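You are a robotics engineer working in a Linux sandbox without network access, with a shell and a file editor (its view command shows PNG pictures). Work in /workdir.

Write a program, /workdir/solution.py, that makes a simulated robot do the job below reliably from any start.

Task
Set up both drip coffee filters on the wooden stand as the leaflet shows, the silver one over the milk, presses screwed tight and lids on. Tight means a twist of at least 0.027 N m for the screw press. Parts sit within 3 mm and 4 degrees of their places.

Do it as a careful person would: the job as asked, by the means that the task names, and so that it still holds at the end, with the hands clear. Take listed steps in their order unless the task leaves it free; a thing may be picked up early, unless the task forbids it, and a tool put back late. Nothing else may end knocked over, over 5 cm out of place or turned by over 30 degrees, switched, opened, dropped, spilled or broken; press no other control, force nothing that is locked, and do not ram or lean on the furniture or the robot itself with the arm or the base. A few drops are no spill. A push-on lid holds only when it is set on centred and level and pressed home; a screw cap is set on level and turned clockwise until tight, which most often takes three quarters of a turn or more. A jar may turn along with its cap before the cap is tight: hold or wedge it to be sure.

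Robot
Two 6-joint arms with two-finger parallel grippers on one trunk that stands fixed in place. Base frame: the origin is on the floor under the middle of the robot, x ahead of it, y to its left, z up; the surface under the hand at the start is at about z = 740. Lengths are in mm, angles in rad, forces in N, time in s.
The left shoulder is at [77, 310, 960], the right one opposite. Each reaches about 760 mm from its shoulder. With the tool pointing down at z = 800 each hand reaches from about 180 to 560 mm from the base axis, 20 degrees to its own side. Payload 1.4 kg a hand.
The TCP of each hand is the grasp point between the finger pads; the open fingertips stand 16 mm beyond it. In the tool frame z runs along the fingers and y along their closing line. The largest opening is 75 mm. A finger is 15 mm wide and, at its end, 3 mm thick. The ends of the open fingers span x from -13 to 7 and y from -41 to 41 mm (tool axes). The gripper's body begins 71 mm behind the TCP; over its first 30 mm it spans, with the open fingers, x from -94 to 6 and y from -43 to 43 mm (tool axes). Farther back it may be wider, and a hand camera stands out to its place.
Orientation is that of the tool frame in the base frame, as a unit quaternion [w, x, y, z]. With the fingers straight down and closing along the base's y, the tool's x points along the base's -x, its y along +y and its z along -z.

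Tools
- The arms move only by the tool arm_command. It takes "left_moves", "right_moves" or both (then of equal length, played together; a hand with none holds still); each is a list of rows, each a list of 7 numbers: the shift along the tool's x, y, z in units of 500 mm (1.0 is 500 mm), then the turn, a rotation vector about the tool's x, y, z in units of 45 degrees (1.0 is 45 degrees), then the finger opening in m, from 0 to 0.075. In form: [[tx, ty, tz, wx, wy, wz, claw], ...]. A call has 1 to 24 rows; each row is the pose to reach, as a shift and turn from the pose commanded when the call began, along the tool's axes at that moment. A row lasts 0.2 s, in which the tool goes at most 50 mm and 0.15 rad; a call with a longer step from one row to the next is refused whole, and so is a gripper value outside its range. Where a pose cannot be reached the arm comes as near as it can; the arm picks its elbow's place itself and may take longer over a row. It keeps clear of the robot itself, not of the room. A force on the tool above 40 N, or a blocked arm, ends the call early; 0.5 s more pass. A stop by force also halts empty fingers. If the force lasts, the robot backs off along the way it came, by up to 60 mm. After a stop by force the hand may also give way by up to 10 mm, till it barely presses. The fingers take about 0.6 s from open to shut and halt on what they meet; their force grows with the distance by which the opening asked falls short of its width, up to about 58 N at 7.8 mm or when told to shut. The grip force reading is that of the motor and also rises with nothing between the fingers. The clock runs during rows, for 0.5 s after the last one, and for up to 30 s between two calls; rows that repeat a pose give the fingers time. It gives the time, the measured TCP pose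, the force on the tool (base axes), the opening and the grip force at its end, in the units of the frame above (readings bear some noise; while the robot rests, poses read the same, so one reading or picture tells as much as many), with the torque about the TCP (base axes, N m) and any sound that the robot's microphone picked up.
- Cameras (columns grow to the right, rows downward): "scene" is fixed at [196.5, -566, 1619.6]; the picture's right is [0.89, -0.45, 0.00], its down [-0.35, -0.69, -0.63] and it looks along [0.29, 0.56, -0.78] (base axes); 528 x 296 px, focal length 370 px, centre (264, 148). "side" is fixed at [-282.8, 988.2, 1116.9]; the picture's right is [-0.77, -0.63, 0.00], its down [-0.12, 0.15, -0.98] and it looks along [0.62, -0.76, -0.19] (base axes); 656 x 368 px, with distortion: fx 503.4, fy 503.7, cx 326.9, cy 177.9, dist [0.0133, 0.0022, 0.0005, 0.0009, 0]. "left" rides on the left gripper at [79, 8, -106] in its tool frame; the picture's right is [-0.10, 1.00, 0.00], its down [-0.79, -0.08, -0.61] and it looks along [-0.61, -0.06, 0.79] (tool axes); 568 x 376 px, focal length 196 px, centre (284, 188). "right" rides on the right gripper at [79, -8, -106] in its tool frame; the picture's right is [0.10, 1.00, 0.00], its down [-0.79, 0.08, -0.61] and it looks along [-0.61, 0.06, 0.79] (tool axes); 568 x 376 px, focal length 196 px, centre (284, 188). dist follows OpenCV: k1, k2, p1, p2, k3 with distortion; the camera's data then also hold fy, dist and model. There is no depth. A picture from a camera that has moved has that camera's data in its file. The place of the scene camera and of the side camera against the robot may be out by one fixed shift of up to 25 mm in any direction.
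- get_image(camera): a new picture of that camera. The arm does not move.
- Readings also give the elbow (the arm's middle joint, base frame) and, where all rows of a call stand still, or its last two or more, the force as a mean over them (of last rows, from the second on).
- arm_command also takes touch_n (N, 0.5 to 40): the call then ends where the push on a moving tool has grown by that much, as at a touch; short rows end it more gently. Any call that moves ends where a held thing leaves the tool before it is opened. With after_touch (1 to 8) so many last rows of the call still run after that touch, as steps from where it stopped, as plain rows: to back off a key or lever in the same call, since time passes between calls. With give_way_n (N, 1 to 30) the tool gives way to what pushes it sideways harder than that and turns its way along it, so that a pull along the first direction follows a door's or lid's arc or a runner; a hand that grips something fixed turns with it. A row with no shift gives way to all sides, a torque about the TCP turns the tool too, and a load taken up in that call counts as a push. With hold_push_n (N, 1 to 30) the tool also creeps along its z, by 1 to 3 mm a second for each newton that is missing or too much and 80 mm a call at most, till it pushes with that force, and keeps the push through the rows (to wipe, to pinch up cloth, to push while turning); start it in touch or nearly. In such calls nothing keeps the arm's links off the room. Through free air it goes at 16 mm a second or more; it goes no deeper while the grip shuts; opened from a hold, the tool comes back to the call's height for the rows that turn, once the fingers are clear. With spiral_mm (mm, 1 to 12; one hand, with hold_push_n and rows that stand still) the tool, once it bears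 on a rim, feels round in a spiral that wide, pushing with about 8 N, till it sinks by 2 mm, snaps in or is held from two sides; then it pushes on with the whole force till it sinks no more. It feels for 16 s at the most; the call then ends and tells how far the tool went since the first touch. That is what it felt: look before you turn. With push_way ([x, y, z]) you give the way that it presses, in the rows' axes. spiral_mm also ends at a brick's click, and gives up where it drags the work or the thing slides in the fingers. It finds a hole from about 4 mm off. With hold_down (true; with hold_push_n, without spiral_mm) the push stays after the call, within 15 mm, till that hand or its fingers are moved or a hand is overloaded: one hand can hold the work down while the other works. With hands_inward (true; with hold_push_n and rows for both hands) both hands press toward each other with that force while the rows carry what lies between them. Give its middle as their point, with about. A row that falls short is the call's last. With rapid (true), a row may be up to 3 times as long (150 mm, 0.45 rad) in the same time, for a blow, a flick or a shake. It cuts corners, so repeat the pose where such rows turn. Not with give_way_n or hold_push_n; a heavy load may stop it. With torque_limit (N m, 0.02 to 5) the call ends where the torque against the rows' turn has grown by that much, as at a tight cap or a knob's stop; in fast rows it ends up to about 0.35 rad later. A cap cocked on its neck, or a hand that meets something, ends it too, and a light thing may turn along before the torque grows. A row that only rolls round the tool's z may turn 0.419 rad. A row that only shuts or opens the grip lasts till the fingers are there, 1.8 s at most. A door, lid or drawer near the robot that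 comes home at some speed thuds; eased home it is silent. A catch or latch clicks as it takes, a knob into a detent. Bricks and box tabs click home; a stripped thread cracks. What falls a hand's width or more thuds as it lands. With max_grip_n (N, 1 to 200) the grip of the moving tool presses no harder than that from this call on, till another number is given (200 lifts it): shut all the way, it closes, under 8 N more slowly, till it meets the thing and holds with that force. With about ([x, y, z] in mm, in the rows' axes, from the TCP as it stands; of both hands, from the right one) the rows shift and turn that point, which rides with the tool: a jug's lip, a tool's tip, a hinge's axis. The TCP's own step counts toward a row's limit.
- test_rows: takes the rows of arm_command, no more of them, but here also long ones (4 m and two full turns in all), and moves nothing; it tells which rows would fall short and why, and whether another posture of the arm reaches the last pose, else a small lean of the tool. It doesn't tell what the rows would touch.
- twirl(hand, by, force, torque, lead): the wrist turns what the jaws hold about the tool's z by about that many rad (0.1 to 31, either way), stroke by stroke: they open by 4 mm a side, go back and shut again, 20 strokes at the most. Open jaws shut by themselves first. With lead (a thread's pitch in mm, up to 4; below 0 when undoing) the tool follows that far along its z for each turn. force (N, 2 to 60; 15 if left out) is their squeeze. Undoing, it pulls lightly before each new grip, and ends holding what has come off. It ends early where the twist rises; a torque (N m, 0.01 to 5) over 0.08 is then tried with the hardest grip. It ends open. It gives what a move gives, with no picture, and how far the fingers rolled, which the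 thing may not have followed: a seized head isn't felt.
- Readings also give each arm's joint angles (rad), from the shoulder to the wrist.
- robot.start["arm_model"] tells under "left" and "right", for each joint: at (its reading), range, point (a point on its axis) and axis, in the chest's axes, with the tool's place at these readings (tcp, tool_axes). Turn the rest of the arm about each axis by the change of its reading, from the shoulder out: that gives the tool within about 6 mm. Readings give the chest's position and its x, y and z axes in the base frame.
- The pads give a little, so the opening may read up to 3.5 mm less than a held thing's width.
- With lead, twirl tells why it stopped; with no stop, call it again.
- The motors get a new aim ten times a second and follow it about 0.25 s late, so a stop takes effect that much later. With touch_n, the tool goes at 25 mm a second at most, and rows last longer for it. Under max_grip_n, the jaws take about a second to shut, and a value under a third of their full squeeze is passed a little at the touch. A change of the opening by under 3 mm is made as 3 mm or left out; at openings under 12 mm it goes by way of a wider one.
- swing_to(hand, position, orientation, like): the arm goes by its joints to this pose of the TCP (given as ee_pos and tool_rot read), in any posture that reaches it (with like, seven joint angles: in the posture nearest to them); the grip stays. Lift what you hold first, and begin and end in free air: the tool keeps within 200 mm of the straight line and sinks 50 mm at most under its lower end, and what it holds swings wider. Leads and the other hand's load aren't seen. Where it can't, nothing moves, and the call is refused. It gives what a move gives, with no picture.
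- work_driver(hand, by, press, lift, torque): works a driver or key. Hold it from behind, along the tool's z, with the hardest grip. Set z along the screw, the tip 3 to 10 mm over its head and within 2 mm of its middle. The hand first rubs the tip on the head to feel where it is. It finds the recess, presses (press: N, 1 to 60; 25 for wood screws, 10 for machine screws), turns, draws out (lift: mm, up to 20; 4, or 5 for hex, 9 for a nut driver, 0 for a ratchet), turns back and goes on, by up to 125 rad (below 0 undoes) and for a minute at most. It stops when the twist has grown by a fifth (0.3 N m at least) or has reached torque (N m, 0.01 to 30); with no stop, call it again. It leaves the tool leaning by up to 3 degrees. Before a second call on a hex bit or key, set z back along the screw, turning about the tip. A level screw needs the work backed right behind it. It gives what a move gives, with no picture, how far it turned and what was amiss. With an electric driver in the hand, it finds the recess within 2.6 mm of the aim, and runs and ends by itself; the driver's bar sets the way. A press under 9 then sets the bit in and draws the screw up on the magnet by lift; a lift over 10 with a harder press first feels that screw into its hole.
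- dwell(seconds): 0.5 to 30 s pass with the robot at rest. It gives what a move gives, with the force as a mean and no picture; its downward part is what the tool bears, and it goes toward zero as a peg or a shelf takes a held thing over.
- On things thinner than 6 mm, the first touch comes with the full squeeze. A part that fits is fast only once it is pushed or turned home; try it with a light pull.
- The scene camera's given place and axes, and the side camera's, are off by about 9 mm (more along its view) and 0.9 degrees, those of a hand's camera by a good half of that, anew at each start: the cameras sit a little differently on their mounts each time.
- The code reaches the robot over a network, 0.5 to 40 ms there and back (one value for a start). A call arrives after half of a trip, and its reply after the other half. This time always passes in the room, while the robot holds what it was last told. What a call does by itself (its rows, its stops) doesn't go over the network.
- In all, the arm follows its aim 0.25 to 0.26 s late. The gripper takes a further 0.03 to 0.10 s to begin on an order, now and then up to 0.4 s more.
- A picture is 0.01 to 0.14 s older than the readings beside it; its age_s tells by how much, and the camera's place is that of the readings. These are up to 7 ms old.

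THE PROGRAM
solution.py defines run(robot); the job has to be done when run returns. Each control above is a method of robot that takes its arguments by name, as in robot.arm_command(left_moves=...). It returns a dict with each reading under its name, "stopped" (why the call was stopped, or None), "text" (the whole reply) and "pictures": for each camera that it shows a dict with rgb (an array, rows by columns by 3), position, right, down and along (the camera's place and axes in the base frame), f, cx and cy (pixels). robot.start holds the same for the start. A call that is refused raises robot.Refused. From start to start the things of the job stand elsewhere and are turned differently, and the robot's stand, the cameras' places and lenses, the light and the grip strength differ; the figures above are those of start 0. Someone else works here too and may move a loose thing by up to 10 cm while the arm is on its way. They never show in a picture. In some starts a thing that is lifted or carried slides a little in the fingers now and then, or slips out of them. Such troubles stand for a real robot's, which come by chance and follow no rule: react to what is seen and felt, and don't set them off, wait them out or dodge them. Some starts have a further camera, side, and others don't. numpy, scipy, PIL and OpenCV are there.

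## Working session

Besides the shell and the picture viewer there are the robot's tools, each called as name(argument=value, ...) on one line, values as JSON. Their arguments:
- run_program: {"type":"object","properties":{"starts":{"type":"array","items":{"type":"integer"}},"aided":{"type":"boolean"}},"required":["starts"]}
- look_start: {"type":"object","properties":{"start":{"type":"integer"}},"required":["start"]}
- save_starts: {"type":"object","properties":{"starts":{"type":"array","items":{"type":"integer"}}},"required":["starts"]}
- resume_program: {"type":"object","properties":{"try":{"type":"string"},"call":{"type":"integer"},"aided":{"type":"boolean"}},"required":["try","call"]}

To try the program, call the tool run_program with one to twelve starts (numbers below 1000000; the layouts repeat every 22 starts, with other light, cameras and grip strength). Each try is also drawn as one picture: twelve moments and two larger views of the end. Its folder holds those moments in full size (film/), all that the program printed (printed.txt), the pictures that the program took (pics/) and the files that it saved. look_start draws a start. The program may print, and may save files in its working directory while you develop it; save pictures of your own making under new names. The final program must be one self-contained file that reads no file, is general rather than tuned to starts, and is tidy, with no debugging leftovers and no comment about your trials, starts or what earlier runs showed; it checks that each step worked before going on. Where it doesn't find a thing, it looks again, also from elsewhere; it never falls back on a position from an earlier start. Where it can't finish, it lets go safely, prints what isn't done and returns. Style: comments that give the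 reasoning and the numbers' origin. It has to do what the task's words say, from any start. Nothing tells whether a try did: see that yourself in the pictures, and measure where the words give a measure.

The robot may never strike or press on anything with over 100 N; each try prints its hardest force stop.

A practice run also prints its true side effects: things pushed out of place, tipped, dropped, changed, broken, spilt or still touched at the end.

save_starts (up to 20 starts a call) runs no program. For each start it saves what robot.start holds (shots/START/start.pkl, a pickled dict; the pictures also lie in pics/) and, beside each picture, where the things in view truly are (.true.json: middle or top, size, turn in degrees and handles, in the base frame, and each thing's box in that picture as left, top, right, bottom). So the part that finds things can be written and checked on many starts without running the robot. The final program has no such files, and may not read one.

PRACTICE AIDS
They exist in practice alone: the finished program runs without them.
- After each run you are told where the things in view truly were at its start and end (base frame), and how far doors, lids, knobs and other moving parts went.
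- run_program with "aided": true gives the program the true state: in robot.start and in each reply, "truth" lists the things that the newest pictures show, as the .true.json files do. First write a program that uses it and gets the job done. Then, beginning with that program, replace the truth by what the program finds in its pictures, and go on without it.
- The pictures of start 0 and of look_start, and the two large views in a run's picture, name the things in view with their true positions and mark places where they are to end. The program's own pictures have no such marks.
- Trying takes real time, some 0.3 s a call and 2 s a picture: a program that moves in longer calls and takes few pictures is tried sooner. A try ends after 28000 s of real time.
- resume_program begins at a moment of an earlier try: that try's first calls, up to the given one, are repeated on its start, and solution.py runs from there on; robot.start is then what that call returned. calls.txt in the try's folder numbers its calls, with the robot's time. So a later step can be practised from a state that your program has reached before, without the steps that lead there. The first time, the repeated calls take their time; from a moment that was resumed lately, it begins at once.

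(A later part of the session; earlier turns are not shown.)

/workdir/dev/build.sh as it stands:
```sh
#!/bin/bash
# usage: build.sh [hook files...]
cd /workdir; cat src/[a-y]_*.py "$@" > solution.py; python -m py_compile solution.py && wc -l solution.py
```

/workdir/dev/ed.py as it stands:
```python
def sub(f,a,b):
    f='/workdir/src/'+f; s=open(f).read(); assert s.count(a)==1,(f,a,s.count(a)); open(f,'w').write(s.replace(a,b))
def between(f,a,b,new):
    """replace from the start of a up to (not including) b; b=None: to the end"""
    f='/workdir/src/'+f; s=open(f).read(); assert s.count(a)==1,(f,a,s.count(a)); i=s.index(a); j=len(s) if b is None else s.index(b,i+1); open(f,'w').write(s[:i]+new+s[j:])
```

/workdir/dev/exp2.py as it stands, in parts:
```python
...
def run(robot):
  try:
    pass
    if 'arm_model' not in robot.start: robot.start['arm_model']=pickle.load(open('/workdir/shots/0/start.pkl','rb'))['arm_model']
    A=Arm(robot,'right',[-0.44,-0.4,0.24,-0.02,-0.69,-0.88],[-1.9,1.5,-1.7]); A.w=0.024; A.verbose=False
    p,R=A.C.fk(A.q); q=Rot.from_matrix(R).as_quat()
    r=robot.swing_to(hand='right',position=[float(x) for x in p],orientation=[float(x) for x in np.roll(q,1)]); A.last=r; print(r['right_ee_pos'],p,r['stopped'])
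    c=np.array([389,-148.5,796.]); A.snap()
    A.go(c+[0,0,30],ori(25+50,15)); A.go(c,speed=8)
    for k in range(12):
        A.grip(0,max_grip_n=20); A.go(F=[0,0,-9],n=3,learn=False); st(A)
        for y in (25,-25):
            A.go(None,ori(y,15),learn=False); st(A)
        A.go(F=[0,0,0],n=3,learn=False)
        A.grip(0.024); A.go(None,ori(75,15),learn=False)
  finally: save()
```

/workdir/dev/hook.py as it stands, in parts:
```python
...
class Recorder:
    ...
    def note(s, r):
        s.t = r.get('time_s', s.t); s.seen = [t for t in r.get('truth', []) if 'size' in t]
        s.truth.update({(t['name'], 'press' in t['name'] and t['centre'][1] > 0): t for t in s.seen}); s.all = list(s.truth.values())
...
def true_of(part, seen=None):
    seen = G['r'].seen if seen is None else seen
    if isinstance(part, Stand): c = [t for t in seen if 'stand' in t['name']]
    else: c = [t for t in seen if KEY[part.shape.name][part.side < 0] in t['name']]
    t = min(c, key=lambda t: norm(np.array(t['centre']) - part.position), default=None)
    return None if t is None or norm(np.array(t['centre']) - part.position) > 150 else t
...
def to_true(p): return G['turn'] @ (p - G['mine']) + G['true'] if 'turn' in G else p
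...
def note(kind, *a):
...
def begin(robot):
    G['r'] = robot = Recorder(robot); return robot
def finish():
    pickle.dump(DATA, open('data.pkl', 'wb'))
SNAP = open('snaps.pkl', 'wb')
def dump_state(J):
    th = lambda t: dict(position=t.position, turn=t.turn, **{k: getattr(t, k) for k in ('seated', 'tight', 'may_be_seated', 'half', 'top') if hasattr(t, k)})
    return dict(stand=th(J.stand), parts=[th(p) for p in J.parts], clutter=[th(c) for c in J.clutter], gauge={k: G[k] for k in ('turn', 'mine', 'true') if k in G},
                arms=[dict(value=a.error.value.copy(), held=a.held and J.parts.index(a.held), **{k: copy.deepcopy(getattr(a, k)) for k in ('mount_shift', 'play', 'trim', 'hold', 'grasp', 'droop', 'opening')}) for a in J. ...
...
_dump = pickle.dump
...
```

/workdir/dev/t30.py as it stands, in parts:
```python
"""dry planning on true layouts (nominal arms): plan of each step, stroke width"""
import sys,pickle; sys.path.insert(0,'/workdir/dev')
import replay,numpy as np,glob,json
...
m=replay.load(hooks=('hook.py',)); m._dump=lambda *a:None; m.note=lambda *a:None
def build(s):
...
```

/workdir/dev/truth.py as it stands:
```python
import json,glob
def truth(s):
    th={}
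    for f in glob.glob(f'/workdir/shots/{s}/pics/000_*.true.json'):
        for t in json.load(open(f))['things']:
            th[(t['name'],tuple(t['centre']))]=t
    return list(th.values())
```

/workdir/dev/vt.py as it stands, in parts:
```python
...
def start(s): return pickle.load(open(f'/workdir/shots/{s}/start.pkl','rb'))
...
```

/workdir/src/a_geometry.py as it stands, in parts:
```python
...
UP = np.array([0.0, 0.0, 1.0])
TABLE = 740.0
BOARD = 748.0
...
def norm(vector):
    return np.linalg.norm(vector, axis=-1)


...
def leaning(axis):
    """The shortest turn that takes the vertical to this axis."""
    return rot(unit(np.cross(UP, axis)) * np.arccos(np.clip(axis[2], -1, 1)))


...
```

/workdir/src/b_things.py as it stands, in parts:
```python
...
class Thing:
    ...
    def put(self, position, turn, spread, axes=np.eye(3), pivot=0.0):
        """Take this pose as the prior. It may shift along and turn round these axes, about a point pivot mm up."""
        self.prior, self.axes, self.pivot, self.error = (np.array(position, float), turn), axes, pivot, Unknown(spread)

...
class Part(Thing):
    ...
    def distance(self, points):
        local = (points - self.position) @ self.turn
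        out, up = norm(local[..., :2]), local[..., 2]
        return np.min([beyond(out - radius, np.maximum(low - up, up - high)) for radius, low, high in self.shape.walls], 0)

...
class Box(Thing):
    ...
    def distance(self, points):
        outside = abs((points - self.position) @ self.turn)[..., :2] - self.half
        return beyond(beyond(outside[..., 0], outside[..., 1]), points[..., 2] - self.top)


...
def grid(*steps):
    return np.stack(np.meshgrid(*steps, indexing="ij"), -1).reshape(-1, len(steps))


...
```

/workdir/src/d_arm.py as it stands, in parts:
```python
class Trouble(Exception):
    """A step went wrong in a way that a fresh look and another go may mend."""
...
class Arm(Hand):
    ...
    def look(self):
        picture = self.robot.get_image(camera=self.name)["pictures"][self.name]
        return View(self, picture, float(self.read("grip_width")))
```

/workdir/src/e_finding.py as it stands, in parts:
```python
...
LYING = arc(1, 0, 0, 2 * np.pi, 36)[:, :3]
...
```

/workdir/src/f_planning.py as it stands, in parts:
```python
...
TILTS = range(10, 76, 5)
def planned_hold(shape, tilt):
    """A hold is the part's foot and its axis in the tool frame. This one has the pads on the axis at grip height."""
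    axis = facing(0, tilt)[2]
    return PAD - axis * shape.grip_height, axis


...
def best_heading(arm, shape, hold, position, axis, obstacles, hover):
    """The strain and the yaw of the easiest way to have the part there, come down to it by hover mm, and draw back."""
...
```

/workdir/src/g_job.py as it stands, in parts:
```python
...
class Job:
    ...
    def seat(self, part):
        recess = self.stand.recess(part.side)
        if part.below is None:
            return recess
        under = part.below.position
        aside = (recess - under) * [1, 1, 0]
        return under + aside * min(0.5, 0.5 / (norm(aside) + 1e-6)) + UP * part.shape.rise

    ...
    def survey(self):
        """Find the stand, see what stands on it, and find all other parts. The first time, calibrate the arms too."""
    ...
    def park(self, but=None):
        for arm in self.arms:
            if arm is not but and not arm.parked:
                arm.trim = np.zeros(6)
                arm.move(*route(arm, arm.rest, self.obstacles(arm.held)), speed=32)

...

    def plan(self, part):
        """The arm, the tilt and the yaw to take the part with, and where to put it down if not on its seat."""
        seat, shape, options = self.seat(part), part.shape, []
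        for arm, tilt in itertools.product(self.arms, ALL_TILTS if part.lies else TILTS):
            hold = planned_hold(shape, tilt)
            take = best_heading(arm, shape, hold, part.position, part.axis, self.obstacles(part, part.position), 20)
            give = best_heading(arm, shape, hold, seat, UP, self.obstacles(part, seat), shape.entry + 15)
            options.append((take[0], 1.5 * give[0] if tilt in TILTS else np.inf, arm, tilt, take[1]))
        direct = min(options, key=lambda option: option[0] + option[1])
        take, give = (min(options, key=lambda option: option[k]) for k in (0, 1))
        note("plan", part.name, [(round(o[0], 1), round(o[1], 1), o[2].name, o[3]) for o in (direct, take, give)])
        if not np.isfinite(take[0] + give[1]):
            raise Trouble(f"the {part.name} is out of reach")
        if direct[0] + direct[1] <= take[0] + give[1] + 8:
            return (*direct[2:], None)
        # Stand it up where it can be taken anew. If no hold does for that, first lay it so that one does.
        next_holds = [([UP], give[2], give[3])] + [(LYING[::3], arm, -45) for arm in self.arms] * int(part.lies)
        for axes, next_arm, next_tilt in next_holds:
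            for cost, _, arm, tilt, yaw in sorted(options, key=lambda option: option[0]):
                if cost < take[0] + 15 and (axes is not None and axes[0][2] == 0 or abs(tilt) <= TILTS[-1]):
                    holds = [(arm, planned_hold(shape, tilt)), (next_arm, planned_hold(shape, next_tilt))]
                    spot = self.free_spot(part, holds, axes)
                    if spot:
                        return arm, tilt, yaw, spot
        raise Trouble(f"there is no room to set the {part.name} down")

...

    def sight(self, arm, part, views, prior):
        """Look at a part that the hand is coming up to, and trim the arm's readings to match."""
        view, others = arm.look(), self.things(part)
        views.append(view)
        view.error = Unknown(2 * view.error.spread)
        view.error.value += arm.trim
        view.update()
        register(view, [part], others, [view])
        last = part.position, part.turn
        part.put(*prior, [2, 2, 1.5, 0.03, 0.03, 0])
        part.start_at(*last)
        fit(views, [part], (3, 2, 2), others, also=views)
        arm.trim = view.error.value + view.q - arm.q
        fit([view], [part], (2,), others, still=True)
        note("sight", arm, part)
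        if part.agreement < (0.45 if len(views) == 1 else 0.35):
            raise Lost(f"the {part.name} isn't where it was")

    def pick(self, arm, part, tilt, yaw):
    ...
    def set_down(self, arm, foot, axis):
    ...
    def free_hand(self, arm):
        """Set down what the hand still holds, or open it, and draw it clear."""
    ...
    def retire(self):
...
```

View /workdir/pics/a.png

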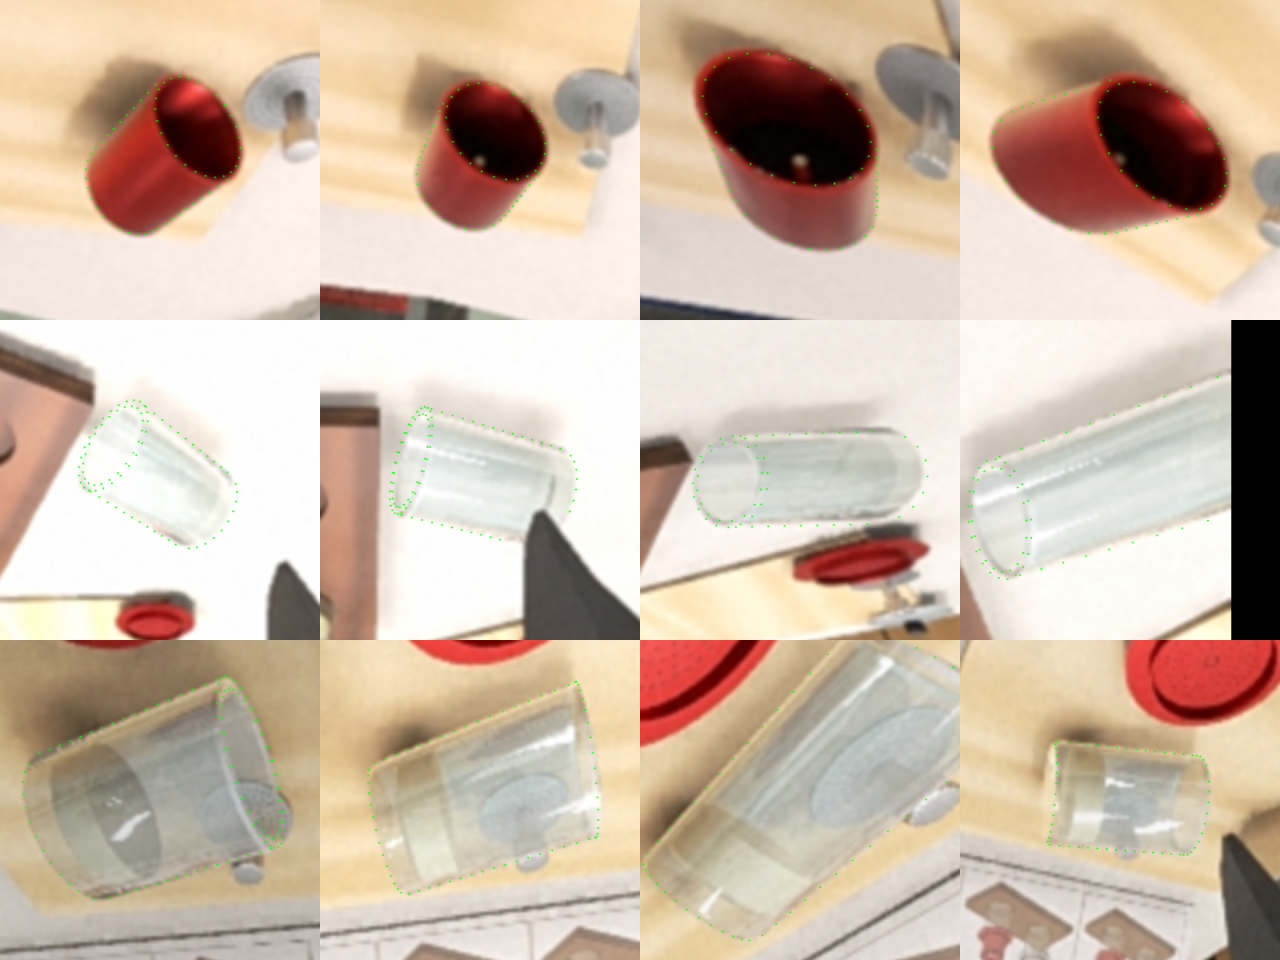

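```bash
cd /workdir; cat > /tmp/p.py <<'E'
import sys; sys.path.insert(0,'/workdir/dev')
from ed import *
between('g_job.py','    def plan(self, part):','    def sight(self','''    def ways(self, part, foot, axis, tilts, hover):
        """For each arm and each tilt of the hold, the strain and the yaw of having the part there."""
        obstacles = self.obstacles(part, foot)
        return {(arm, tilt): best_heading(arm, part.shape, planned_hold(part.shape, tilt), foot, axis, obstacles, hover)
                for arm in self.arms for tilt in tilts}

    def plan(self, part):
        """The arm, the tilt and the yaw to take the part with, and where to put it down if not on its seat."""
        takes = self.ways(part, part.position, part.axis, ALL_TILTS if part.lies else TILTS, 20)
        gives = self.ways(part, self.seat(part), UP, TILTS, part.shape.entry + 15)
        both = {way: takes[way][0] + 1.5 * gives[way][0] for way in gives}
        take, give, direct = (min(costs, key=costs.get) for costs in (takes, gives, both))
        note("plan", part.name, [(round(c, 1), w[0].name, w[1]) for c, w in ((both[direct], direct), (takes[take][0], take), (gives[give][0], give))])
        apart = takes[take][0] + 1.5 * gives[give][0]
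        if not np.isfinite(apart):
            raise Trouble(f"the {part.name} is out of reach")
        if both[direct] <= apart + 8:
            return *direct, takes[direct][1], None
        # Stand it where it can be taken anew. If no hold does for that, first lay it so that one does.
        takers = [way for way in sorted(takes, key=takes.get) if takes[way][0] < takes[take][0] + 12]
        options = [(way, give, [UP]) for way in takers if abs(way[1]) <= TILTS[-1]]
        options += [(way, (way[0], RIGHTING), LYING[::3]) for way in takers if part.lies]
        for way, then, axes in options:
            spot = self.free_spot(part, [(arm, planned_hold(part.shape, tilt)) for arm, tilt in (way, then)], axes, 10)
            if spot:
                return *way, takes[way][1], spot
        raise Trouble(f"there is no room to set the {part.name} down")

    def free_spot(self, part, holds, axes, most=100):
        """A foot and an axis on the bare table in front of the boards where each arm can have the part, held so."""
        places, obstacles = grid(np.arange(290, 361, 35), np.arange(-240, 241, 40), [TABLE]), self.obstacles(part)
        for obstacle in obstacles:
            places = places[obstacle.distance(places + 10 * UP) > 55]
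        best, least = None, most * len(holds)
        for place, axis in itertools.product(places, axes):
            foot, cost = part.shape.foot(place, axis), norm(place - part.position) / 200
            for arm, hold in holds:
                cost += best_heading(arm, part.shape, hold, foot, axis, obstacles, 20)[0] if cost < least else 0
            if cost < least:
                best, least = (foot, axis), cost
        note("spot", round(least, 1), best)
        return best

''')
sub('f_planning.py','ALL_TILTS = range(-145, 146, 5)\n','ALL_TILTS = range(-145, 146, 5)\nRIGHTING = -45\n')
E
python /tmp/p.py
cat > dev/t42.py <<'E'
"""dry planning for lying parts"""
from t30 import *
import time
rng=np.random.default_rng(int(sys.argv[1]))
for k in range(int(sys.argv[2])):
    J=None
    while J is None: s=int(rng.integers(8)); J=build(s)
    p=J.parts[rng.choice([0,1,4,5])]
    if p.shape is m.CHAMBER:
        for q in J.parts[:4]: q.put(J.seat(q),np.eye(3)); q.seated=True
    while True:
        pl=np.array([rng.uniform(380,700),rng.uniform(-420,420),746]); ax=m.LYING[rng.integers(36)]; f=p.shape.foot(pl,ax)
        if all(o.distance(f+ax*np.array([[0],[.5],[1]])*p.shape.height-[0,0,15]).min()>28 for o in J.obstacles(p)) and min(m.norm((pl-a.chain.points[0])[:2]) for a in J.arms)<660: break
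    p.put(f,m.leaning(ax)); o=[]; t0=time.process_time()
    try:
        for i in range(5):
            a,t,y,spot=J.plan(p); o.append(a.name[0]+str(t)+('' if spot is None else '>up' if spot[1][2] else '>lie'))
            if spot is None: break
            p.put(spot[0],m.leaning(spot[1]))
    except m.Trouble as e: o.append(str(e))
    print(s,p.shape.name,pl[:2].round(),round(np.degrees(np.arctan2(ax[1],ax[0]))),*o,'%.0fs'%(time.process_time()-t0),flush=True)
E
cd dev; (python t42.py 1 16 > /tmp/a.txt &  python t42.py 2 16 > /tmp/b.txt; wait); cat /tmp/a.txt /tmp/b.txt
```

```text
3 chamber [480. -64.] -15 r115>lie l-50>up l30 8s
2 chamber [ 509. -249.] -175 r-50>up l30 4s
2 glass [694. 388.] 35 l140>lie l-60>up r45 9s
5 glass [ 570. -202.] -55 r135>lie l-60>up r30 7s
2 chamber [427. 268.] -85 l55 1s
0 chamber [ 632. -259.] -165 r-50>up l30 3s
6 glass [406. 298.] 65 l65>up r30 4s
5 chamber [382. 122.] 95 l-50>up r30 4s
2 chamber [ 647. -183.] 165 r-50>up r50 2s
1 chamber [638. 389.] -125 l-50>up l30 3s
7 glass [663. 135.] -65 l135>lie r-60>up l30 6s
2 glass [658. 111.] 35 l135>lie r-60>up l50 6s
6 glass [ 554. -255.] 125 r-60>up r30 3s
6 chamber [ 458. -204.] 115 l-40>up r30 3s
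0 chamber [568. 285.] -105 l-50>up r35 4s
5 chamber [ 415. -249.] 145 r-50>up l30 4s
6 glass [690. 154.] 135 l-40>up r30 3s
3 glass [665. 231.] -5 l140>lie l-60>up l30 6s
2 chamber [ 414. -332.] -15 r120>lie r-50>up l30 9s
1 glass [586. -79.] -145 r-60>up l30 3s
4 chamber [656. -52.] -145 r-40>up r30 2s
3 chamber [576. 277.] 155 l-50>up l30 4s
3 glass [ 449. -335.] -175 r-60>up l30 3s
0 chamber [526. 334.] -105 l-50>up l30 4s
2 chamber [ 443. -276.] 175 r-50>up l30 4s
1 chamber [ 647. -336.] 105 r-50>up l30 3s
3 chamber [680. 210.] 15 l135>lie r-50>up l30 9s
4 chamber [542. 390.] -135 l-50>up r30 4s
4 glass [475. 359.] 15 l120>lie r-60>up l40 6s
2 chamber [ 384. -171.] 175 r-50>up l30 4s
0 chamber [ 415. -372.] -65 r115>lie r-50>up l30 7s
4 chamber [477.  95.] 5 l120>lie l-50>up r30 8s
```

```bash
cd /workdir; cat > dev/e4.py <<'E'
# practice only: lay parts on their sides at random, then let the program find them and stand them up
def lay(J, part, rng):
    shape = part.shape
    takes = J.ways(part, part.position, part.axis, ALL_TILTS if part.lies else range(-65, 70, 5), 20)
    good = [w for w in takes if takes[w][0] < min(takes.values())[0] + 6]
    for _ in range(400):
        arm, tilt = good[rng.integers(len(good))]
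        pl = np.array([rng.uniform(330, 680), rng.uniform(-400, 400), TABLE]); ax = LYING[rng.integers(36)]
        boards = [t for t in G['r'].all if 'board' in t['name']]
        d = [Box(t['centre'][:2], np.radians(t['yaw']), np.array(t['size'][:2]) / 2, 748).distance(to_true(pl)) for t in boards]
        if abs(min(d)) < 45 and not (min(d) < -3 and min(Box(t['centre'][:2], np.radians(t['yaw']), np.array(t['size'][:2]) / 2 - 40, 748).distance(to_true(pl)) for t in boards) < 0): continue
        if min(d) < 0: pl[2] = BOARD
        if min(d) > 0 and pl[0] > 600: continue
        f = shape.foot(pl, ax)
        if min(o.distance(f + ax * np.array([[0], [.5], [1]]) * shape.height - [0, 0, 18]).min() for o in J.obstacles(part)) < 42: continue
        if best_heading(arm, shape, planned_hold(shape, tilt), f, ax, J.obstacles(part), 20)[0] < 10: break
    else: raise Trouble('no lay')
    note('LAY', part.name, arm.name, tilt, pl, ax)
    J.pick(arm, part, tilt, takes[arm, tilt][1]); J.set_down(arm, f, ax)
    return f, ax
def run(robot):
    robot = begin(robot); rng = np.random.default_rng(int(abs(robot.start['left_ee_pos'][0] * 1000 + robot.start['right_ee_pos'][1] * 10)))
    J = Job(robot); J.survey(); out = []
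    for k in range(6):
        part = J.parts[[0, 5, 1, 4][(k + int(robot.start['left_ee_pos'][1])) % 4]]; o = [part.name[:3] + part.shape.name[0]]
        try:
            f, ax = lay(J, part, rng)
            if rng.random() < .5: f, ax = lay(J, part, rng)
            J.park(); n = robot.n; S = dump_state(J)
            _dump(('lying', n, 0, J.parts.index(part), S), SNAP); SNAP.flush()
            J.survey(); t = true_of(part, robot.all)
            o += ['found' if part.found else 'MISSED', 'd%.0f' % norm(part.position - f), 'ax%.2f' % (part.axis @ ax), 'tt%s' % (t and t['tilt'])]
            note('LYING', n, robot.n, *o, part.position, part.axis, f, ax, t)
            if not part.found or norm(part.middle - f - ax * part.shape.height / 2) > 100: part.put(f, leaning(ax)); part.found = True
            if part.axis @ ax < -.5: part.put(part.position + part.axis * part.shape.height, leaning(-part.axis))
            for _ in range(3):
                arm, tilt, yaw, spot = J.plan(part); o.append(arm.name[0] + str(tilt))
                J.pick(arm, part, tilt, yaw)
                J.set_down(arm, *(spot or J.free_spot(part, [(arm, arm.hold)], [UP])))
                if not part.lies: break
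            arm.look(); t = true_of(part); o.append('end tilt %s' % (t and t['tilt']))
        except (Trouble, robot.Refused) as e:
            o.append('TROUBLE ' + str(e)[:70]); note('SETBACK', e)
            try:
                for arm in J.arms: J.free_hand(arm)
                J.survey()
            except (Trouble, robot.Refused) as e: o.append('TWICE ' + str(e)[:60]); print(*o); break
        except Exception as e: note('FAIL', traceback.format_exc()); print(repr(e)); break
        note('RESULT', *o); print(*o)
    J.retire(); finish()
E
dev/build.sh dev/hook.py dev/e4.py; python - <<'E'
import sys; sys.path.insert(0,'/workdir/dev')
from truth import truth
T=truth(3); T=list(T.values()) if isinstance(T,dict) else T
print([t for t in T if 'board' in t['name']])
E
```

```text
1797 solution.py
[{'name': 'drip filter board', 'centre': [572.0, -262.0, 744.0], 'size': [260.0, 250.0, 8.0], 'yaw': -90.0, 'tilt': 0, 'foot_top_z': [740.0, 748.0], 'box': [0, 194, 100, 256]}, {'name': 'coffee glass board', 'centre': [561.0, 337.0, 744.0], 'size': [260.0, 250.0, 8.0], 'yaw': -93.0, 'tilt': 0, 'foot_top_z': [740.0, 748.0], 'box': [170, 179, 283, 244]}]
```

run_program(starts=[0,1,2,3,4,5,6,7], aided=true)

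```text
start 0: the program ran to its end; ended at 1086 s after 564 calls; force stops 0; side effects: none; picture: runs/029_start0/film.png
truly, at the start (base frame, mm): wooden coffee stand middle [475.0, -27.0, 750.0], turned 171.0 degrees; glass of condensed milk middle [628.0, 272.0, 789.0], turned -165.0 degrees; silver filter saucer middle [542.0, -183.0, 756.0], turned 147.0 degrees; silver filter chamber middle [620.0, 400.0, 774.0], turned 61.0 degrees; silver filter lid middle [460.0, 390.0, 760.0], turned -117.0 degrees; empty coffee tumbler middle [649.0, -217.0, 789.0], turned -23.0 degrees; red filter saucer middle [490.0, 215.0, 756.0], turned -79.0 degrees; red filter chamber middle [571.0, -356.0, 774.0], turned 41.0 degrees; red filter lid middle [475.0, -347.0, 760.0], turned -55.0 degrees; screw press middle [666.0, 190.0, 764.0], turned -105.0 degrees; screw press middle [668.0, -314.0, 764.0], turned -29.0 degrees; coffee glass board middle [552.0, 293.0, 744.0], turned -79.0 degrees; blue washing trug middle [585.0, -567.0, 782.0], turned 180.0 degrees; yellow t-shirt middle [594.0, -570.0, 777.0], its own corners (two of the hem, then the upper outer ends) [[590.0, -491.0, 746.0], [598.0, -563.0, 746.0], [496.0, -619.0, 746.0], [671.0, -516.0, 746.0]], the middle of its top edge [571.0, -654.0, 750.0], 21% lying open; drip filter board middle [572.0, -312.0, 744.0], turned -90.0 degrees
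truly, at the end (base frame, mm): wooden coffee stand middle [475.0, -27.0, 750.0], turned 171.0 degrees; glass of condensed milk middle [293.0, -1.0, 781.0], turned 139.0 degrees; silver filter saucer middle [542.0, -183.0, 756.0], turned 147.0 degrees; silver filter chamber middle [620.0, 400.0, 774.0], turned 61.0 degrees; silver filter lid middle [460.0, 390.0, 760.0], turned -117.0 degrees; empty coffee tumbler middle [333.0, -199.0, 781.0], turned 106.0 degrees; red filter saucer middle [490.0, 215.0, 756.0], turned -79.0 degrees; red filter chamber middle [290.0, 117.0, 766.0], turned 111.0 degrees; red filter lid middle [475.0, -347.0, 760.0], turned -55.0 degrees; screw press middle [666.0, 190.0, 764.0], turned -105.0 degrees; screw press middle [668.0, -314.0, 764.0], turned -29.0 degrees; coffee glass board middle [552.0, 293.0, 744.0], turned -79.0 degrees; blue washing trug middle [585.0, -567.0, 782.0], turned 180.0 degrees; yellow t-shirt middle [594.0, -570.0, 777.0], its own corners (two of the hem, then the upper outer ends) [[590.0, -491.0, 746.0], [598.0, -563.0, 746.0], [496.0, -619.0, 746.0], [671.0, -516.0, 746.0]], the middle of its top edge [571.0, -654.0, 750.0], 21% lying open; drip filter board middle [572.0, -312.0, 744.0], turned -90.0 degrees
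redc found d57 ax-1.00 tt89 r60 end tilt 0
redg TROUBLE the red filter's glass isn't where it was
silc TROUBLE no lay
silg found d533 ax0.99 ttNone l50 end tilt 0
redc TROUBLE the left arm was stopped: it fell short
redg found d88 ax-1.00 tt90 r120 r-60 end tilt 0

start 1: the program ran to its end; ended at 1139 s after 581 calls; force stops 0; side effects: none; picture: runs/029_start1/film.png
truly, at the start (base frame, mm): wooden coffee stand middle [457.0, 56.0, 750.0], turned 55.0 degrees; glass of condensed milk middle [665.0, 315.0, 789.0], turned -163.0 degrees; silver filter saucer middle [439.0, -211.0, 754.0], turned -140.0 degrees; silver filter chamber middle [622.0, 427.0, 774.0], turned -179.0 degrees; silver filter lid middle [540.0, 275.0, 760.0], turned -120.0 degrees; empty coffee tumbler middle [649.0, -263.0, 789.0], turned -65.0 degrees; red filter saucer middle [439.0, 311.0, 754.0], turned 10.0 degrees; red filter chamber middle [565.0, -172.0, 774.0], turned 42.0 degrees; red filter lid middle [481.0, -345.0, 760.0], turned 149.0 degrees; screw press middle [491.0, 439.0, 764.0], turned -171.0 degrees; screw press middle [649.0, -174.0, 764.0], turned 69.0 degrees; blue washing trug middle [585.0, -517.0, 782.0], turned 180.0 degrees; yellow t-shirt middle [594.0, -520.0, 777.0], its own corners (two of the hem, then the upper outer ends) [[590.0, -441.0, 746.0], [598.0, -513.0, 746.0], [496.0, -569.0, 746.0], [671.0, -466.0, 746.0]], the middle of its top edge [571.0, -604.0, 750.0], 21% lying open; coffee glass board middle [572.0, 350.0, 744.0], turned -90.0 degrees; drip filter board middle [572.0, -262.0, 744.0], turned -90.0 degrees
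truly, at the end (base frame, mm): wooden coffee stand middle [457.0, 56.0, 750.0], turned 55.0 degrees; glass of condensed milk middle [336.0, -77.0, 781.0], turned 141.0 degrees; silver filter saucer middle [439.0, -211.0, 754.0], turned -140.0 degrees; silver filter chamber middle [303.0, 200.0, 766.0], turned -28.0 degrees; silver filter lid middle [540.0, 275.0, 760.0], turned -120.0 degrees; empty coffee tumbler middle [649.0, -263.0, 789.0], turned -65.0 degrees; red filter saucer middle [439.0, 311.0, 754.0], turned 10.0 degrees; red filter chamber middle [565.0, -172.0, 774.0], turned 42.0 degrees; red filter lid middle [481.0, -345.0, 760.0], turned 149.0 degrees; screw press middle [491.0, 439.0, 764.0], turned -171.0 degrees; screw press middle [649.0, -174.0, 764.0], turned 69.0 degrees; blue washing trug middle [585.0, -517.0, 782.0], turned 180.0 degrees; yellow t-shirt middle [594.0, -520.0, 777.0], its own corners (two of the hem, then the upper outer ends) [[590.0, -441.0, 746.0], [598.0, -513.0, 746.0], [496.0, -569.0, 746.0], [671.0, -466.0, 746.0]], the middle of its top edge [571.0, -604.0, 750.0], 21% lying open; coffee glass board middle [572.0, 350.0, 744.0], turned -90.0 degrees; drip filter board middle [572.0, -262.0, 744.0], turned -90.0 degrees
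silc found d5 ax1.00 tt89 l-50 TROUBLE the silver filter's chamber isn't where it was
silg TROUBLE the silver filter's glass isn't where it was
redc TROUBLE no lay
redg TROUBLE no lay
silc found d4 ax1.00 tt89 l-50 end tilt 0
silg MISSED d0 ax1.00 tt90 r-60 end tilt 0

start 2: the program ran to its end; ended at 687 s after 362 calls; force stops 0; side effects: none; picture: runs/029_start2/film.png
truly, at the start (base frame, mm): wooden coffee stand middle [549.0, -19.0, 750.0], turned -176.0 degrees; glass of condensed milk middle [647.0, 200.0, 789.0], turned -143.0 degrees; silver filter saucer middle [532.0, -172.0, 754.0], turned -101.0 degrees; silver filter chamber middle [642.0, 442.0, 771.0], turned 109.0 degrees; silver filter lid middle [520.0, 438.0, 759.0], turned 155.0 degrees; empty coffee tumbler middle [628.0, -211.0, 789.0], turned 164.0 degrees; red filter saucer middle [461.0, 299.0, 756.0], turned 58.0 degrees; red filter chamber middle [638.0, -407.0, 774.0], turned -180.0 degrees; red filter lid middle [501.0, -363.0, 760.0], turned 164.0 degrees; screw press middle [488.0, 199.0, 764.0], turned -9.0 degrees; screw press middle [572.0, -312.0, 764.0], turned -90.0 degrees; blue washing trug middle [585.0, -567.0, 782.0], turned 180.0 degrees; yellow t-shirt middle [594.0, -570.0, 777.0], its own corners (two of the hem, then the upper outer ends) [[590.0, -491.0, 746.0], [598.0, -563.0, 746.0], [496.0, -619.0, 746.0], [671.0, -516.0, 746.0]], the middle of its top edge [571.0, -654.0, 750.0], 21% lying open; coffee glass board middle [579.0, 299.0, 744.0], turned -91.0 degrees; drip filter board middle [572.0, -312.0, 744.0], turned -90.0 degrees
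truly, at the end (base frame, mm): wooden coffee stand middle [549.0, -19.0, 750.0], turned -176.0 degrees; glass of condensed milk middle [326.0, 45.0, 781.0], turned 174.0 degrees; silver filter saucer middle [532.0, -172.0, 754.0], turned -101.0 degrees; silver filter chamber middle [343.0, 310.0, 766.0], turned 109.0 degrees; silver filter lid middle [520.0, 438.0, 759.0], turned 155.0 degrees; empty coffee tumbler middle [628.0, -211.0, 789.0], turned 164.0 degrees; red filter saucer middle [461.0, 299.0, 756.0], turned 58.0 degrees; red filter chamber middle [638.0, -407.0, 774.0], turned -180.0 degrees; red filter lid middle [501.0, -363.0, 760.0], turned 164.0 degrees; screw press middle [488.0, 199.0, 764.0], turned -9.0 degrees; screw press middle [572.0, -312.0, 764.0], turned -90.0 degrees; coffee glass board middle [579.0, 299.0, 744.0], turned -91.0 degrees
silc found d57 ax-1.00 tt89 l60 end tilt 0
silg found d6 ax1.00 tt90 l50 end tilt 0
redc TROUBLE no lay
redg TROUBLE the left arm was stopped: it fell short
silc TROUBLE the right arm was stopped: it fell short TWICE the right arm was stopped: it fell short
While clearing the hands: the right arm was stopped: it fell short.
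While clearing the hands: the right arm was stopped: it fell short.
While clearing the hands: the right arm was stopped: it fell short.

start 3: the program ran to its end; ended at 1596 s after 853 calls; force stops 0; side effects: none; picture: runs/029_start3/film.png
truly, at the start (base frame, mm): wooden coffee stand middle [489.0, 55.0, 750.0], turned -167.0 degrees; glass of condensed milk middle [665.0, 300.0, 789.0], turned -163.0 degrees; silver filter saucer middle [522.0, -145.0, 756.0], turned -18.0 degrees; silver filter chamber middle [599.0, 476.0, 772.0], turned -127.0 degrees; silver filter lid middle [448.0, 462.0, 759.0], turned 69.0 degrees; empty coffee tumbler middle [710.0, -179.0, 787.0], turned -104.0 degrees; red filter saucer middle [453.0, 335.0, 756.0], turned 148.0 degrees; red filter chamber middle [666.0, -342.0, 774.0], turned 90.0 degrees; red filter lid middle [560.0, -257.0, 760.0], turned -118.0 degrees; screw press middle [655.0, 385.0, 764.0], turned -78.0 degrees; screw press middle [647.0, -261.0, 764.0], turned -100.0 degrees; yellow t-shirt middle [594.0, -520.0, 777.0], its own corners (two of the hem, then the upper outer ends) [[590.0, -441.0, 746.0], [598.0, -513.0, 746.0], [496.0, -569.0, 746.0], [671.0, -466.0, 746.0]], the middle of its top edge [571.0, -604.0, 750.0], 21% lying open; blue washing trug middle [585.0, -517.0, 782.0], turned 180.0 degrees; drip filter board middle [572.0, -262.0, 744.0], turned -90.0 degrees; coffee glass board middle [561.0, 337.0, 744.0], turned -93.0 degrees
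truly, at the end (base frame, mm): wooden coffee stand middle [489.0, 55.0, 750.0], turned -167.0 degrees; glass of condensed milk middle [330.0, 317.0, 781.0], turned 154.0 degrees; silver filter saucer middle [522.0, -145.0, 756.0], turned -18.0 degrees; silver filter chamber middle [293.0, -44.0, 766.0], turned 113.0 degrees; silver filter lid middle [448.0, 462.0, 759.0], turned 69.0 degrees; empty coffee tumbler middle [328.0, 159.0, 781.0], turned 133.0 degrees; red filter saucer middle [453.0, 335.0, 756.0], turned 148.0 degrees; red filter chamber middle [291.0, 75.0, 766.0], turned -177.0 degrees; red filter lid middle [560.0, -257.0, 760.0], turned -118.0 degrees; screw press middle [655.0, 384.0, 764.0], turned -78.0 degrees; screw press middle [647.0, -261.0, 764.0], turned -100.0 degrees; blue washing trug middle [585.0, -517.0, 782.0], turned 180.0 degrees; yellow t-shirt middle [594.0, -520.0, 777.0], its own corners (two of the hem, then the upper outer ends) [[590.0, -441.0, 746.0], [598.0, -513.0, 746.0], [496.0, -569.0, 746.0], [671.0, -466.0, 746.0]], the middle of its top edge [571.0, -604.0, 750.0], 21% lying open; coffee glass board middle [561.0, 337.0, 744.0], turned -93.0 degrees; drip filter board middle [572.0, -262.0, 744.0], turned -90.0 degrees
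redc found d55 ax-1.00 tt89 l-50 end tilt 0
redg MISSED d0 ax1.00 tt90 r120 l-60 end tilt 0
silc found d8 ax1.00 tt89 l55 end tilt 0
silg found d7 ax1.00 tt90 l60 end tilt 0
redc TROUBLE no lay
redg TROUBLE the red filter's glass isn't where it was

start 4: the program ran to its end; ended at 572 s after 300 calls; force stops 0; side effects: ph glass0 is still touched; picture: runs/029_start4/film.png
truly, at the start (base frame, mm): wooden coffee stand middle [558.0, -4.0, 750.0], turned 56.0 degrees; glass of condensed milk middle [576.0, 218.0, 789.0], turned 36.0 degrees; silver filter saucer middle [497.0, -247.0, 756.0], turned -90.0 degrees; silver filter chamber middle [647.0, 399.0, 774.0], turned -90.0 degrees; silver filter lid middle [454.0, 416.0, 760.0], turned -38.0 degrees; empty coffee tumbler middle [714.0, -212.0, 786.0], turned 147.0 degrees; red filter saucer middle [440.0, 213.0, 756.0], turned -112.0 degrees; red filter chamber middle [707.0, -378.0, 772.0], turned -117.0 degrees; red filter lid middle [453.0, -356.0, 760.0], turned 67.0 degrees; screw press middle [442.0, 298.0, 764.0], turned 97.0 degrees; screw press middle [561.0, -397.0, 764.0], turned 92.0 degrees; drip filter board middle [572.0, -312.0, 744.0], turned -90.0 degrees; coffee glass board middle [558.0, 303.0, 744.0], turned -94.0 degrees
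truly, at the end (base frame, mm): wooden coffee stand middle [558.0, -4.0, 750.0], turned 56.0 degrees; glass of condensed milk middle [306.0, -70.0, 843.0], turned 6.0 degrees; silver filter saucer middle [497.0, -247.0, 756.0], turned -90.0 degrees; silver filter chamber middle [366.0, -196.0, 766.0], turned -136.0 degrees; silver filter lid middle [454.0, 416.0, 760.0], turned -38.0 degrees; empty coffee tumbler middle [714.0, -212.0, 786.0], turned 147.0 degrees; red filter saucer middle [440.0, 213.0, 756.0], turned -112.0 degrees; red filter chamber middle [707.0, -378.0, 772.0], turned -117.0 degrees; red filter lid middle [453.0, -356.0, 760.0], turned 67.0 degrees; screw press middle [442.0, 298.0, 764.0], turned 97.0 degrees; screw press middle [561.0, -397.0, 764.0], turned 92.0 degrees; coffee glass board middle [558.0, 303.0, 744.0], turned -94.0 degrees; drip filter board middle [572.0, -312.0, 744.0], turned -90.0 degrees
silc found d6 ax1.00 tt90 r-50 end tilt 0
silg found d82 ax-1.00 tt90 r-60 TROUBLE the right arm was stopped: it fell short TWICE the right arm was stopped: it fell short
While clearing the hands: the right arm was stopped: it fell short.
While clearing the hands: the right arm was stopped: it fell short.
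While clearing the hands: the right arm was stopped: it fell short.

start 5: the program ran to its end; ended at 752 s after 395 calls; force stops 0; side effects: ph glass1 is still touched; picture: runs/029_start5/film.png
truly, at the start (base frame, mm): wooden coffee stand middle [462.0, -34.0, 750.0], turned 81.0 degrees; glass of condensed milk middle [575.0, 159.0, 789.0], turned -89.0 degrees; silver filter saucer middle [507.0, -247.0, 756.0], turned -112.0 degrees; silver filter chamber middle [458.0, 359.0, 774.0], turned -105.0 degrees; silver filter lid middle [548.0, 389.0, 760.0], turned -18.0 degrees; empty coffee tumbler middle [685.0, -258.0, 789.0], turned 84.0 degrees; red filter saucer middle [445.0, 237.0, 756.0], turned -163.0 degrees; red filter chamber middle [571.0, -364.0, 774.0], turned -164.0 degrees; red filter lid middle [487.0, -412.0, 760.0], turned -92.0 degrees; screw press middle [636.0, 225.0, 764.0], turned 166.0 degrees; screw press middle [676.0, -355.0, 764.0], turned -96.0 degrees; coffee glass board middle [541.0, 270.0, 744.0], turned -97.0 degrees; blue washing trug middle [585.0, -617.0, 782.0], turned 180.0 degrees; yellow t-shirt middle [594.0, -620.0, 777.0], its own corners (two of the hem, then the upper outer ends) [[590.0, -541.0, 746.0], [598.0, -613.0, 746.0], [496.0, -669.0, 746.0], [671.0, -566.0, 746.0]], the middle of its top edge [571.0, -704.0, 750.0], 21% lying open; drip filter board middle [565.0, -345.0, 744.0], turned -92.0 degrees
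truly, at the end (base frame, mm): wooden coffee stand middle [462.0, -34.0, 750.0], turned 81.0 degrees; glass of condensed milk middle [575.0, 159.0, 789.0], turned -89.0 degrees; silver filter saucer middle [507.0, -247.0, 756.0], turned -112.0 degrees; silver filter chamber middle [458.0, 359.0, 774.0], turned -105.0 degrees; silver filter lid middle [548.0, 389.0, 760.0], turned -18.0 degrees; empty coffee tumbler middle [266.0, -33.0, 888.0], turned 64.0 degrees; red filter saucer middle [445.0, 237.0, 756.0], turned -163.0 degrees; red filter chamber middle [272.0, -196.0, 766.0], turned -10.0 degrees; red filter lid middle [487.0, -412.0, 760.0], turned -92.0 degrees; screw press middle [636.0, 225.0, 764.0], turned 166.0 degrees; screw press middle [676.0, -355.0, 764.0], turned -96.0 degrees; coffee glass board middle [541.0, 270.0, 744.0], turned -97.0 degrees
redc found d5 ax1.00 tt89 r-50 end tilt 0
redg MISSED d0 ax1.00 tt90 r120 r-60 TROUBLE the right arm was stopped: it fell short TWICE the right arm was stopped: it fell short
While clearing the hands: the right arm was stopped: it fell short.
While clearing the hands: the right arm was stopped: it fell short.
While clearing the hands: the right arm was stopped: it fell short.

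start 6: the program ran to its end; ended at 1649 s after 891 calls; force stops 0; side effects: none; picture: runs/029_start6/film.png
truly, at the start (base frame, mm): wooden coffee stand middle [508.0, 31.0, 750.0], turned 89.0 degrees; glass of condensed milk middle [672.0, 309.0, 789.0], turned 43.0 degrees; silver filter saucer middle [472.0, -151.0, 756.0], turned -169.0 degrees; silver filter chamber middle [479.0, 389.0, 774.0], turned 93.0 degrees; silver filter lid middle [494.0, 473.0, 760.0], turned 69.0 degrees; empty coffee tumbler middle [581.0, -220.0, 789.0], turned -118.0 degrees; red filter saucer middle [479.0, 291.0, 756.0], turned 6.0 degrees; red filter chamber middle [665.0, -294.0, 774.0], turned -19.0 degrees; red filter lid middle [442.0, -293.0, 760.0], turned 3.0 degrees; screw press middle [574.0, 400.0, 764.0], turned 97.0 degrees; screw press middle [543.0, -345.0, 764.0], turned 140.0 degrees; yellow t-shirt middle [594.0, -520.0, 777.0], its own corners (two of the hem, then the upper outer ends) [[590.0, -441.0, 746.0], [598.0, -513.0, 746.0], [496.0, -569.0, 746.0], [671.0, -466.0, 746.0]], the middle of its top edge [571.0, -604.0, 750.0], 21% lying open; blue washing trug middle [585.0, -517.0, 782.0], turned 180.0 degrees; coffee glass board middle [572.0, 350.0, 744.0], turned -90.0 degrees; drip filter board middle [557.0, -257.0, 744.0], turned -91.0 degrees
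truly, at the end (base frame, mm): wooden coffee stand middle [508.0, 31.0, 750.0], turned 89.0 degrees; glass of condensed milk middle [361.0, -242.0, 781.0], turned -27.0 degrees; silver filter saucer middle [472.0, -151.0, 756.0], turned -169.0 degrees; silver filter chamber middle [365.0, 233.0, 766.0], turned 10.0 degrees; silver filter lid middle [494.0, 473.0, 760.0], turned 69.0 degrees; empty coffee tumbler middle [355.0, 7.0, 781.0], turned -61.0 degrees; red filter saucer middle [479.0, 291.0, 756.0], turned 6.0 degrees; red filter chamber middle [291.0, 158.0, 766.0], turned 59.0 degrees; red filter lid middle [442.0, -293.0, 760.0], turned 3.0 degrees; screw press middle [574.0, 400.0, 764.0], turned 97.0 degrees; screw press middle [543.0, -345.0, 764.0], turned 140.0 degrees; blue washing trug middle [585.0, -517.0, 782.0], turned 180.0 degrees; yellow t-shirt middle [594.0, -520.0, 777.0], its own corners (two of the hem, then the upper outer ends) [[590.0, -441.0, 746.0], [598.0, -513.0, 746.0], [496.0, -569.0, 746.0], [671.0, -466.0, 746.0]], the middle of its top edge [571.0, -604.0, 750.0], 21% lying open; coffee glass board middle [572.0, 350.0, 744.0], turned -90.0 degrees; drip filter board middle [557.0, -257.0, 744.0], turned -91.0 degrees
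redc found d51 ax-1.00 tt89 l-50 TROUBLE the left arm can't reach [286.  74. 805.]
redg found d81 ax-1.00 tt90 r55 end tilt 0
silc MISSED d0 ax1.00 tt89 l50 end tilt 0
silg MISSED d0 ax1.00 tt90 r55 end tilt 0
redc found d11 ax1.00 tt89 l-50 end tilt 0
redg TROUBLE the left arm was stopped: stopped in row 4 (left hand): the held thing

start 7: the program ran to its end; ended at 950 s after 509 calls; force stops 0; side effects: none; picture: runs/029_start7/film.png
truly, at the start (base frame, mm): wooden coffee stand middle [462.0, 29.0, 750.0], turned 15.0 degrees; glass of condensed milk middle [653.0, 175.0, 789.0], turned -87.0 degrees; silver filter saucer middle [509.0, -185.0, 756.0], turned 128.0 degrees; silver filter chamber middle [554.0, 179.0, 774.0], turned -179.0 degrees; silver filter lid middle [530.0, 346.0, 760.0], turned 24.0 degrees; empty coffee tumbler middle [622.0, -223.0, 789.0], turned -173.0 degrees; red filter saucer middle [457.0, 221.0, 756.0], turned 67.0 degrees; red filter chamber middle [653.0, -335.0, 774.0], turned -60.0 degrees; red filter lid middle [513.0, -401.0, 760.0], turned 84.0 degrees; screw press middle [440.0, 410.0, 763.0], turned 47.0 degrees; screw press middle [504.0, -310.0, 764.0], turned -48.0 degrees; coffee glass board middle [560.0, 272.0, 744.0], turned -90.0 degrees; blue washing trug middle [585.0, -567.0, 782.0], turned 180.0 degrees; yellow t-shirt middle [594.0, -570.0, 777.0], its own corners (two of the hem, then the upper outer ends) [[590.0, -491.0, 746.0], [598.0, -563.0, 746.0], [496.0, -619.0, 746.0], [671.0, -516.0, 746.0]], the middle of its top edge [571.0, -654.0, 750.0], 21% lying open; drip filter board middle [572.0, -312.0, 744.0], turned -90.0 degrees
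truly, at the end (base frame, mm): wooden coffee stand middle [462.0, 29.0, 750.0], turned 15.0 degrees; glass of condensed milk middle [297.0, -81.0, 781.0], turned -110.0 degrees; silver filter saucer middle [509.0, -185.0, 756.0], turned 128.0 degrees; silver filter chamber middle [554.0, 179.0, 774.0], turned -179.0 degrees; silver filter lid middle [530.0, 346.0, 760.0], turned 24.0 degrees; empty coffee tumbler middle [294.0, 115.0, 768.0], turned -115.0 degrees; red filter saucer middle [456.0, 223.0, 756.0], turned 69.0 degrees; red filter chamber middle [296.0, -197.0, 766.0], turned -88.0 degrees; red filter lid middle [513.0, -401.0, 760.0], turned 84.0 degrees; screw press middle [440.0, 410.0, 763.0], turned 47.0 degrees; screw press middle [504.0, -310.0, 764.0], turned -48.0 degrees; blue washing trug middle [585.0, -567.0, 782.0], turned 180.0 degrees; yellow t-shirt middle [594.0, -570.0, 777.0], its own corners (two of the hem, then the upper outer ends) [[590.0, -491.0, 746.0], [598.0, -563.0, 746.0], [496.0, -619.0, 746.0], [671.0, -516.0, 746.0]], the middle of its top edge [571.0, -654.0, 750.0], 21% lying open; drip filter board middle [572.0, -312.0, 744.0], turned -90.0 degrees; coffee glass board middle [560.0, 272.0, 744.0], turned -90.0 degrees
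redc TROUBLE the right arm was stopped: stopped in row 12 (right hand): the held th
redg TROUBLE no lay
silc TROUBLE no lay
silg found d3 ax1.00 tt90 l65 end tilt 0
redc found d48 ax-1.00 tt90 r-50 end tilt 0
redg found d87 ax-1.00 tt90 r120 l-60 TROUBLE the left arm was stopped: it fell short TWICE the left arm was stopped: it fell short
While clearing the hands: the left arm was stopped: it fell short.
While clearing the hands: the left arm was stopped: it fell short.
```

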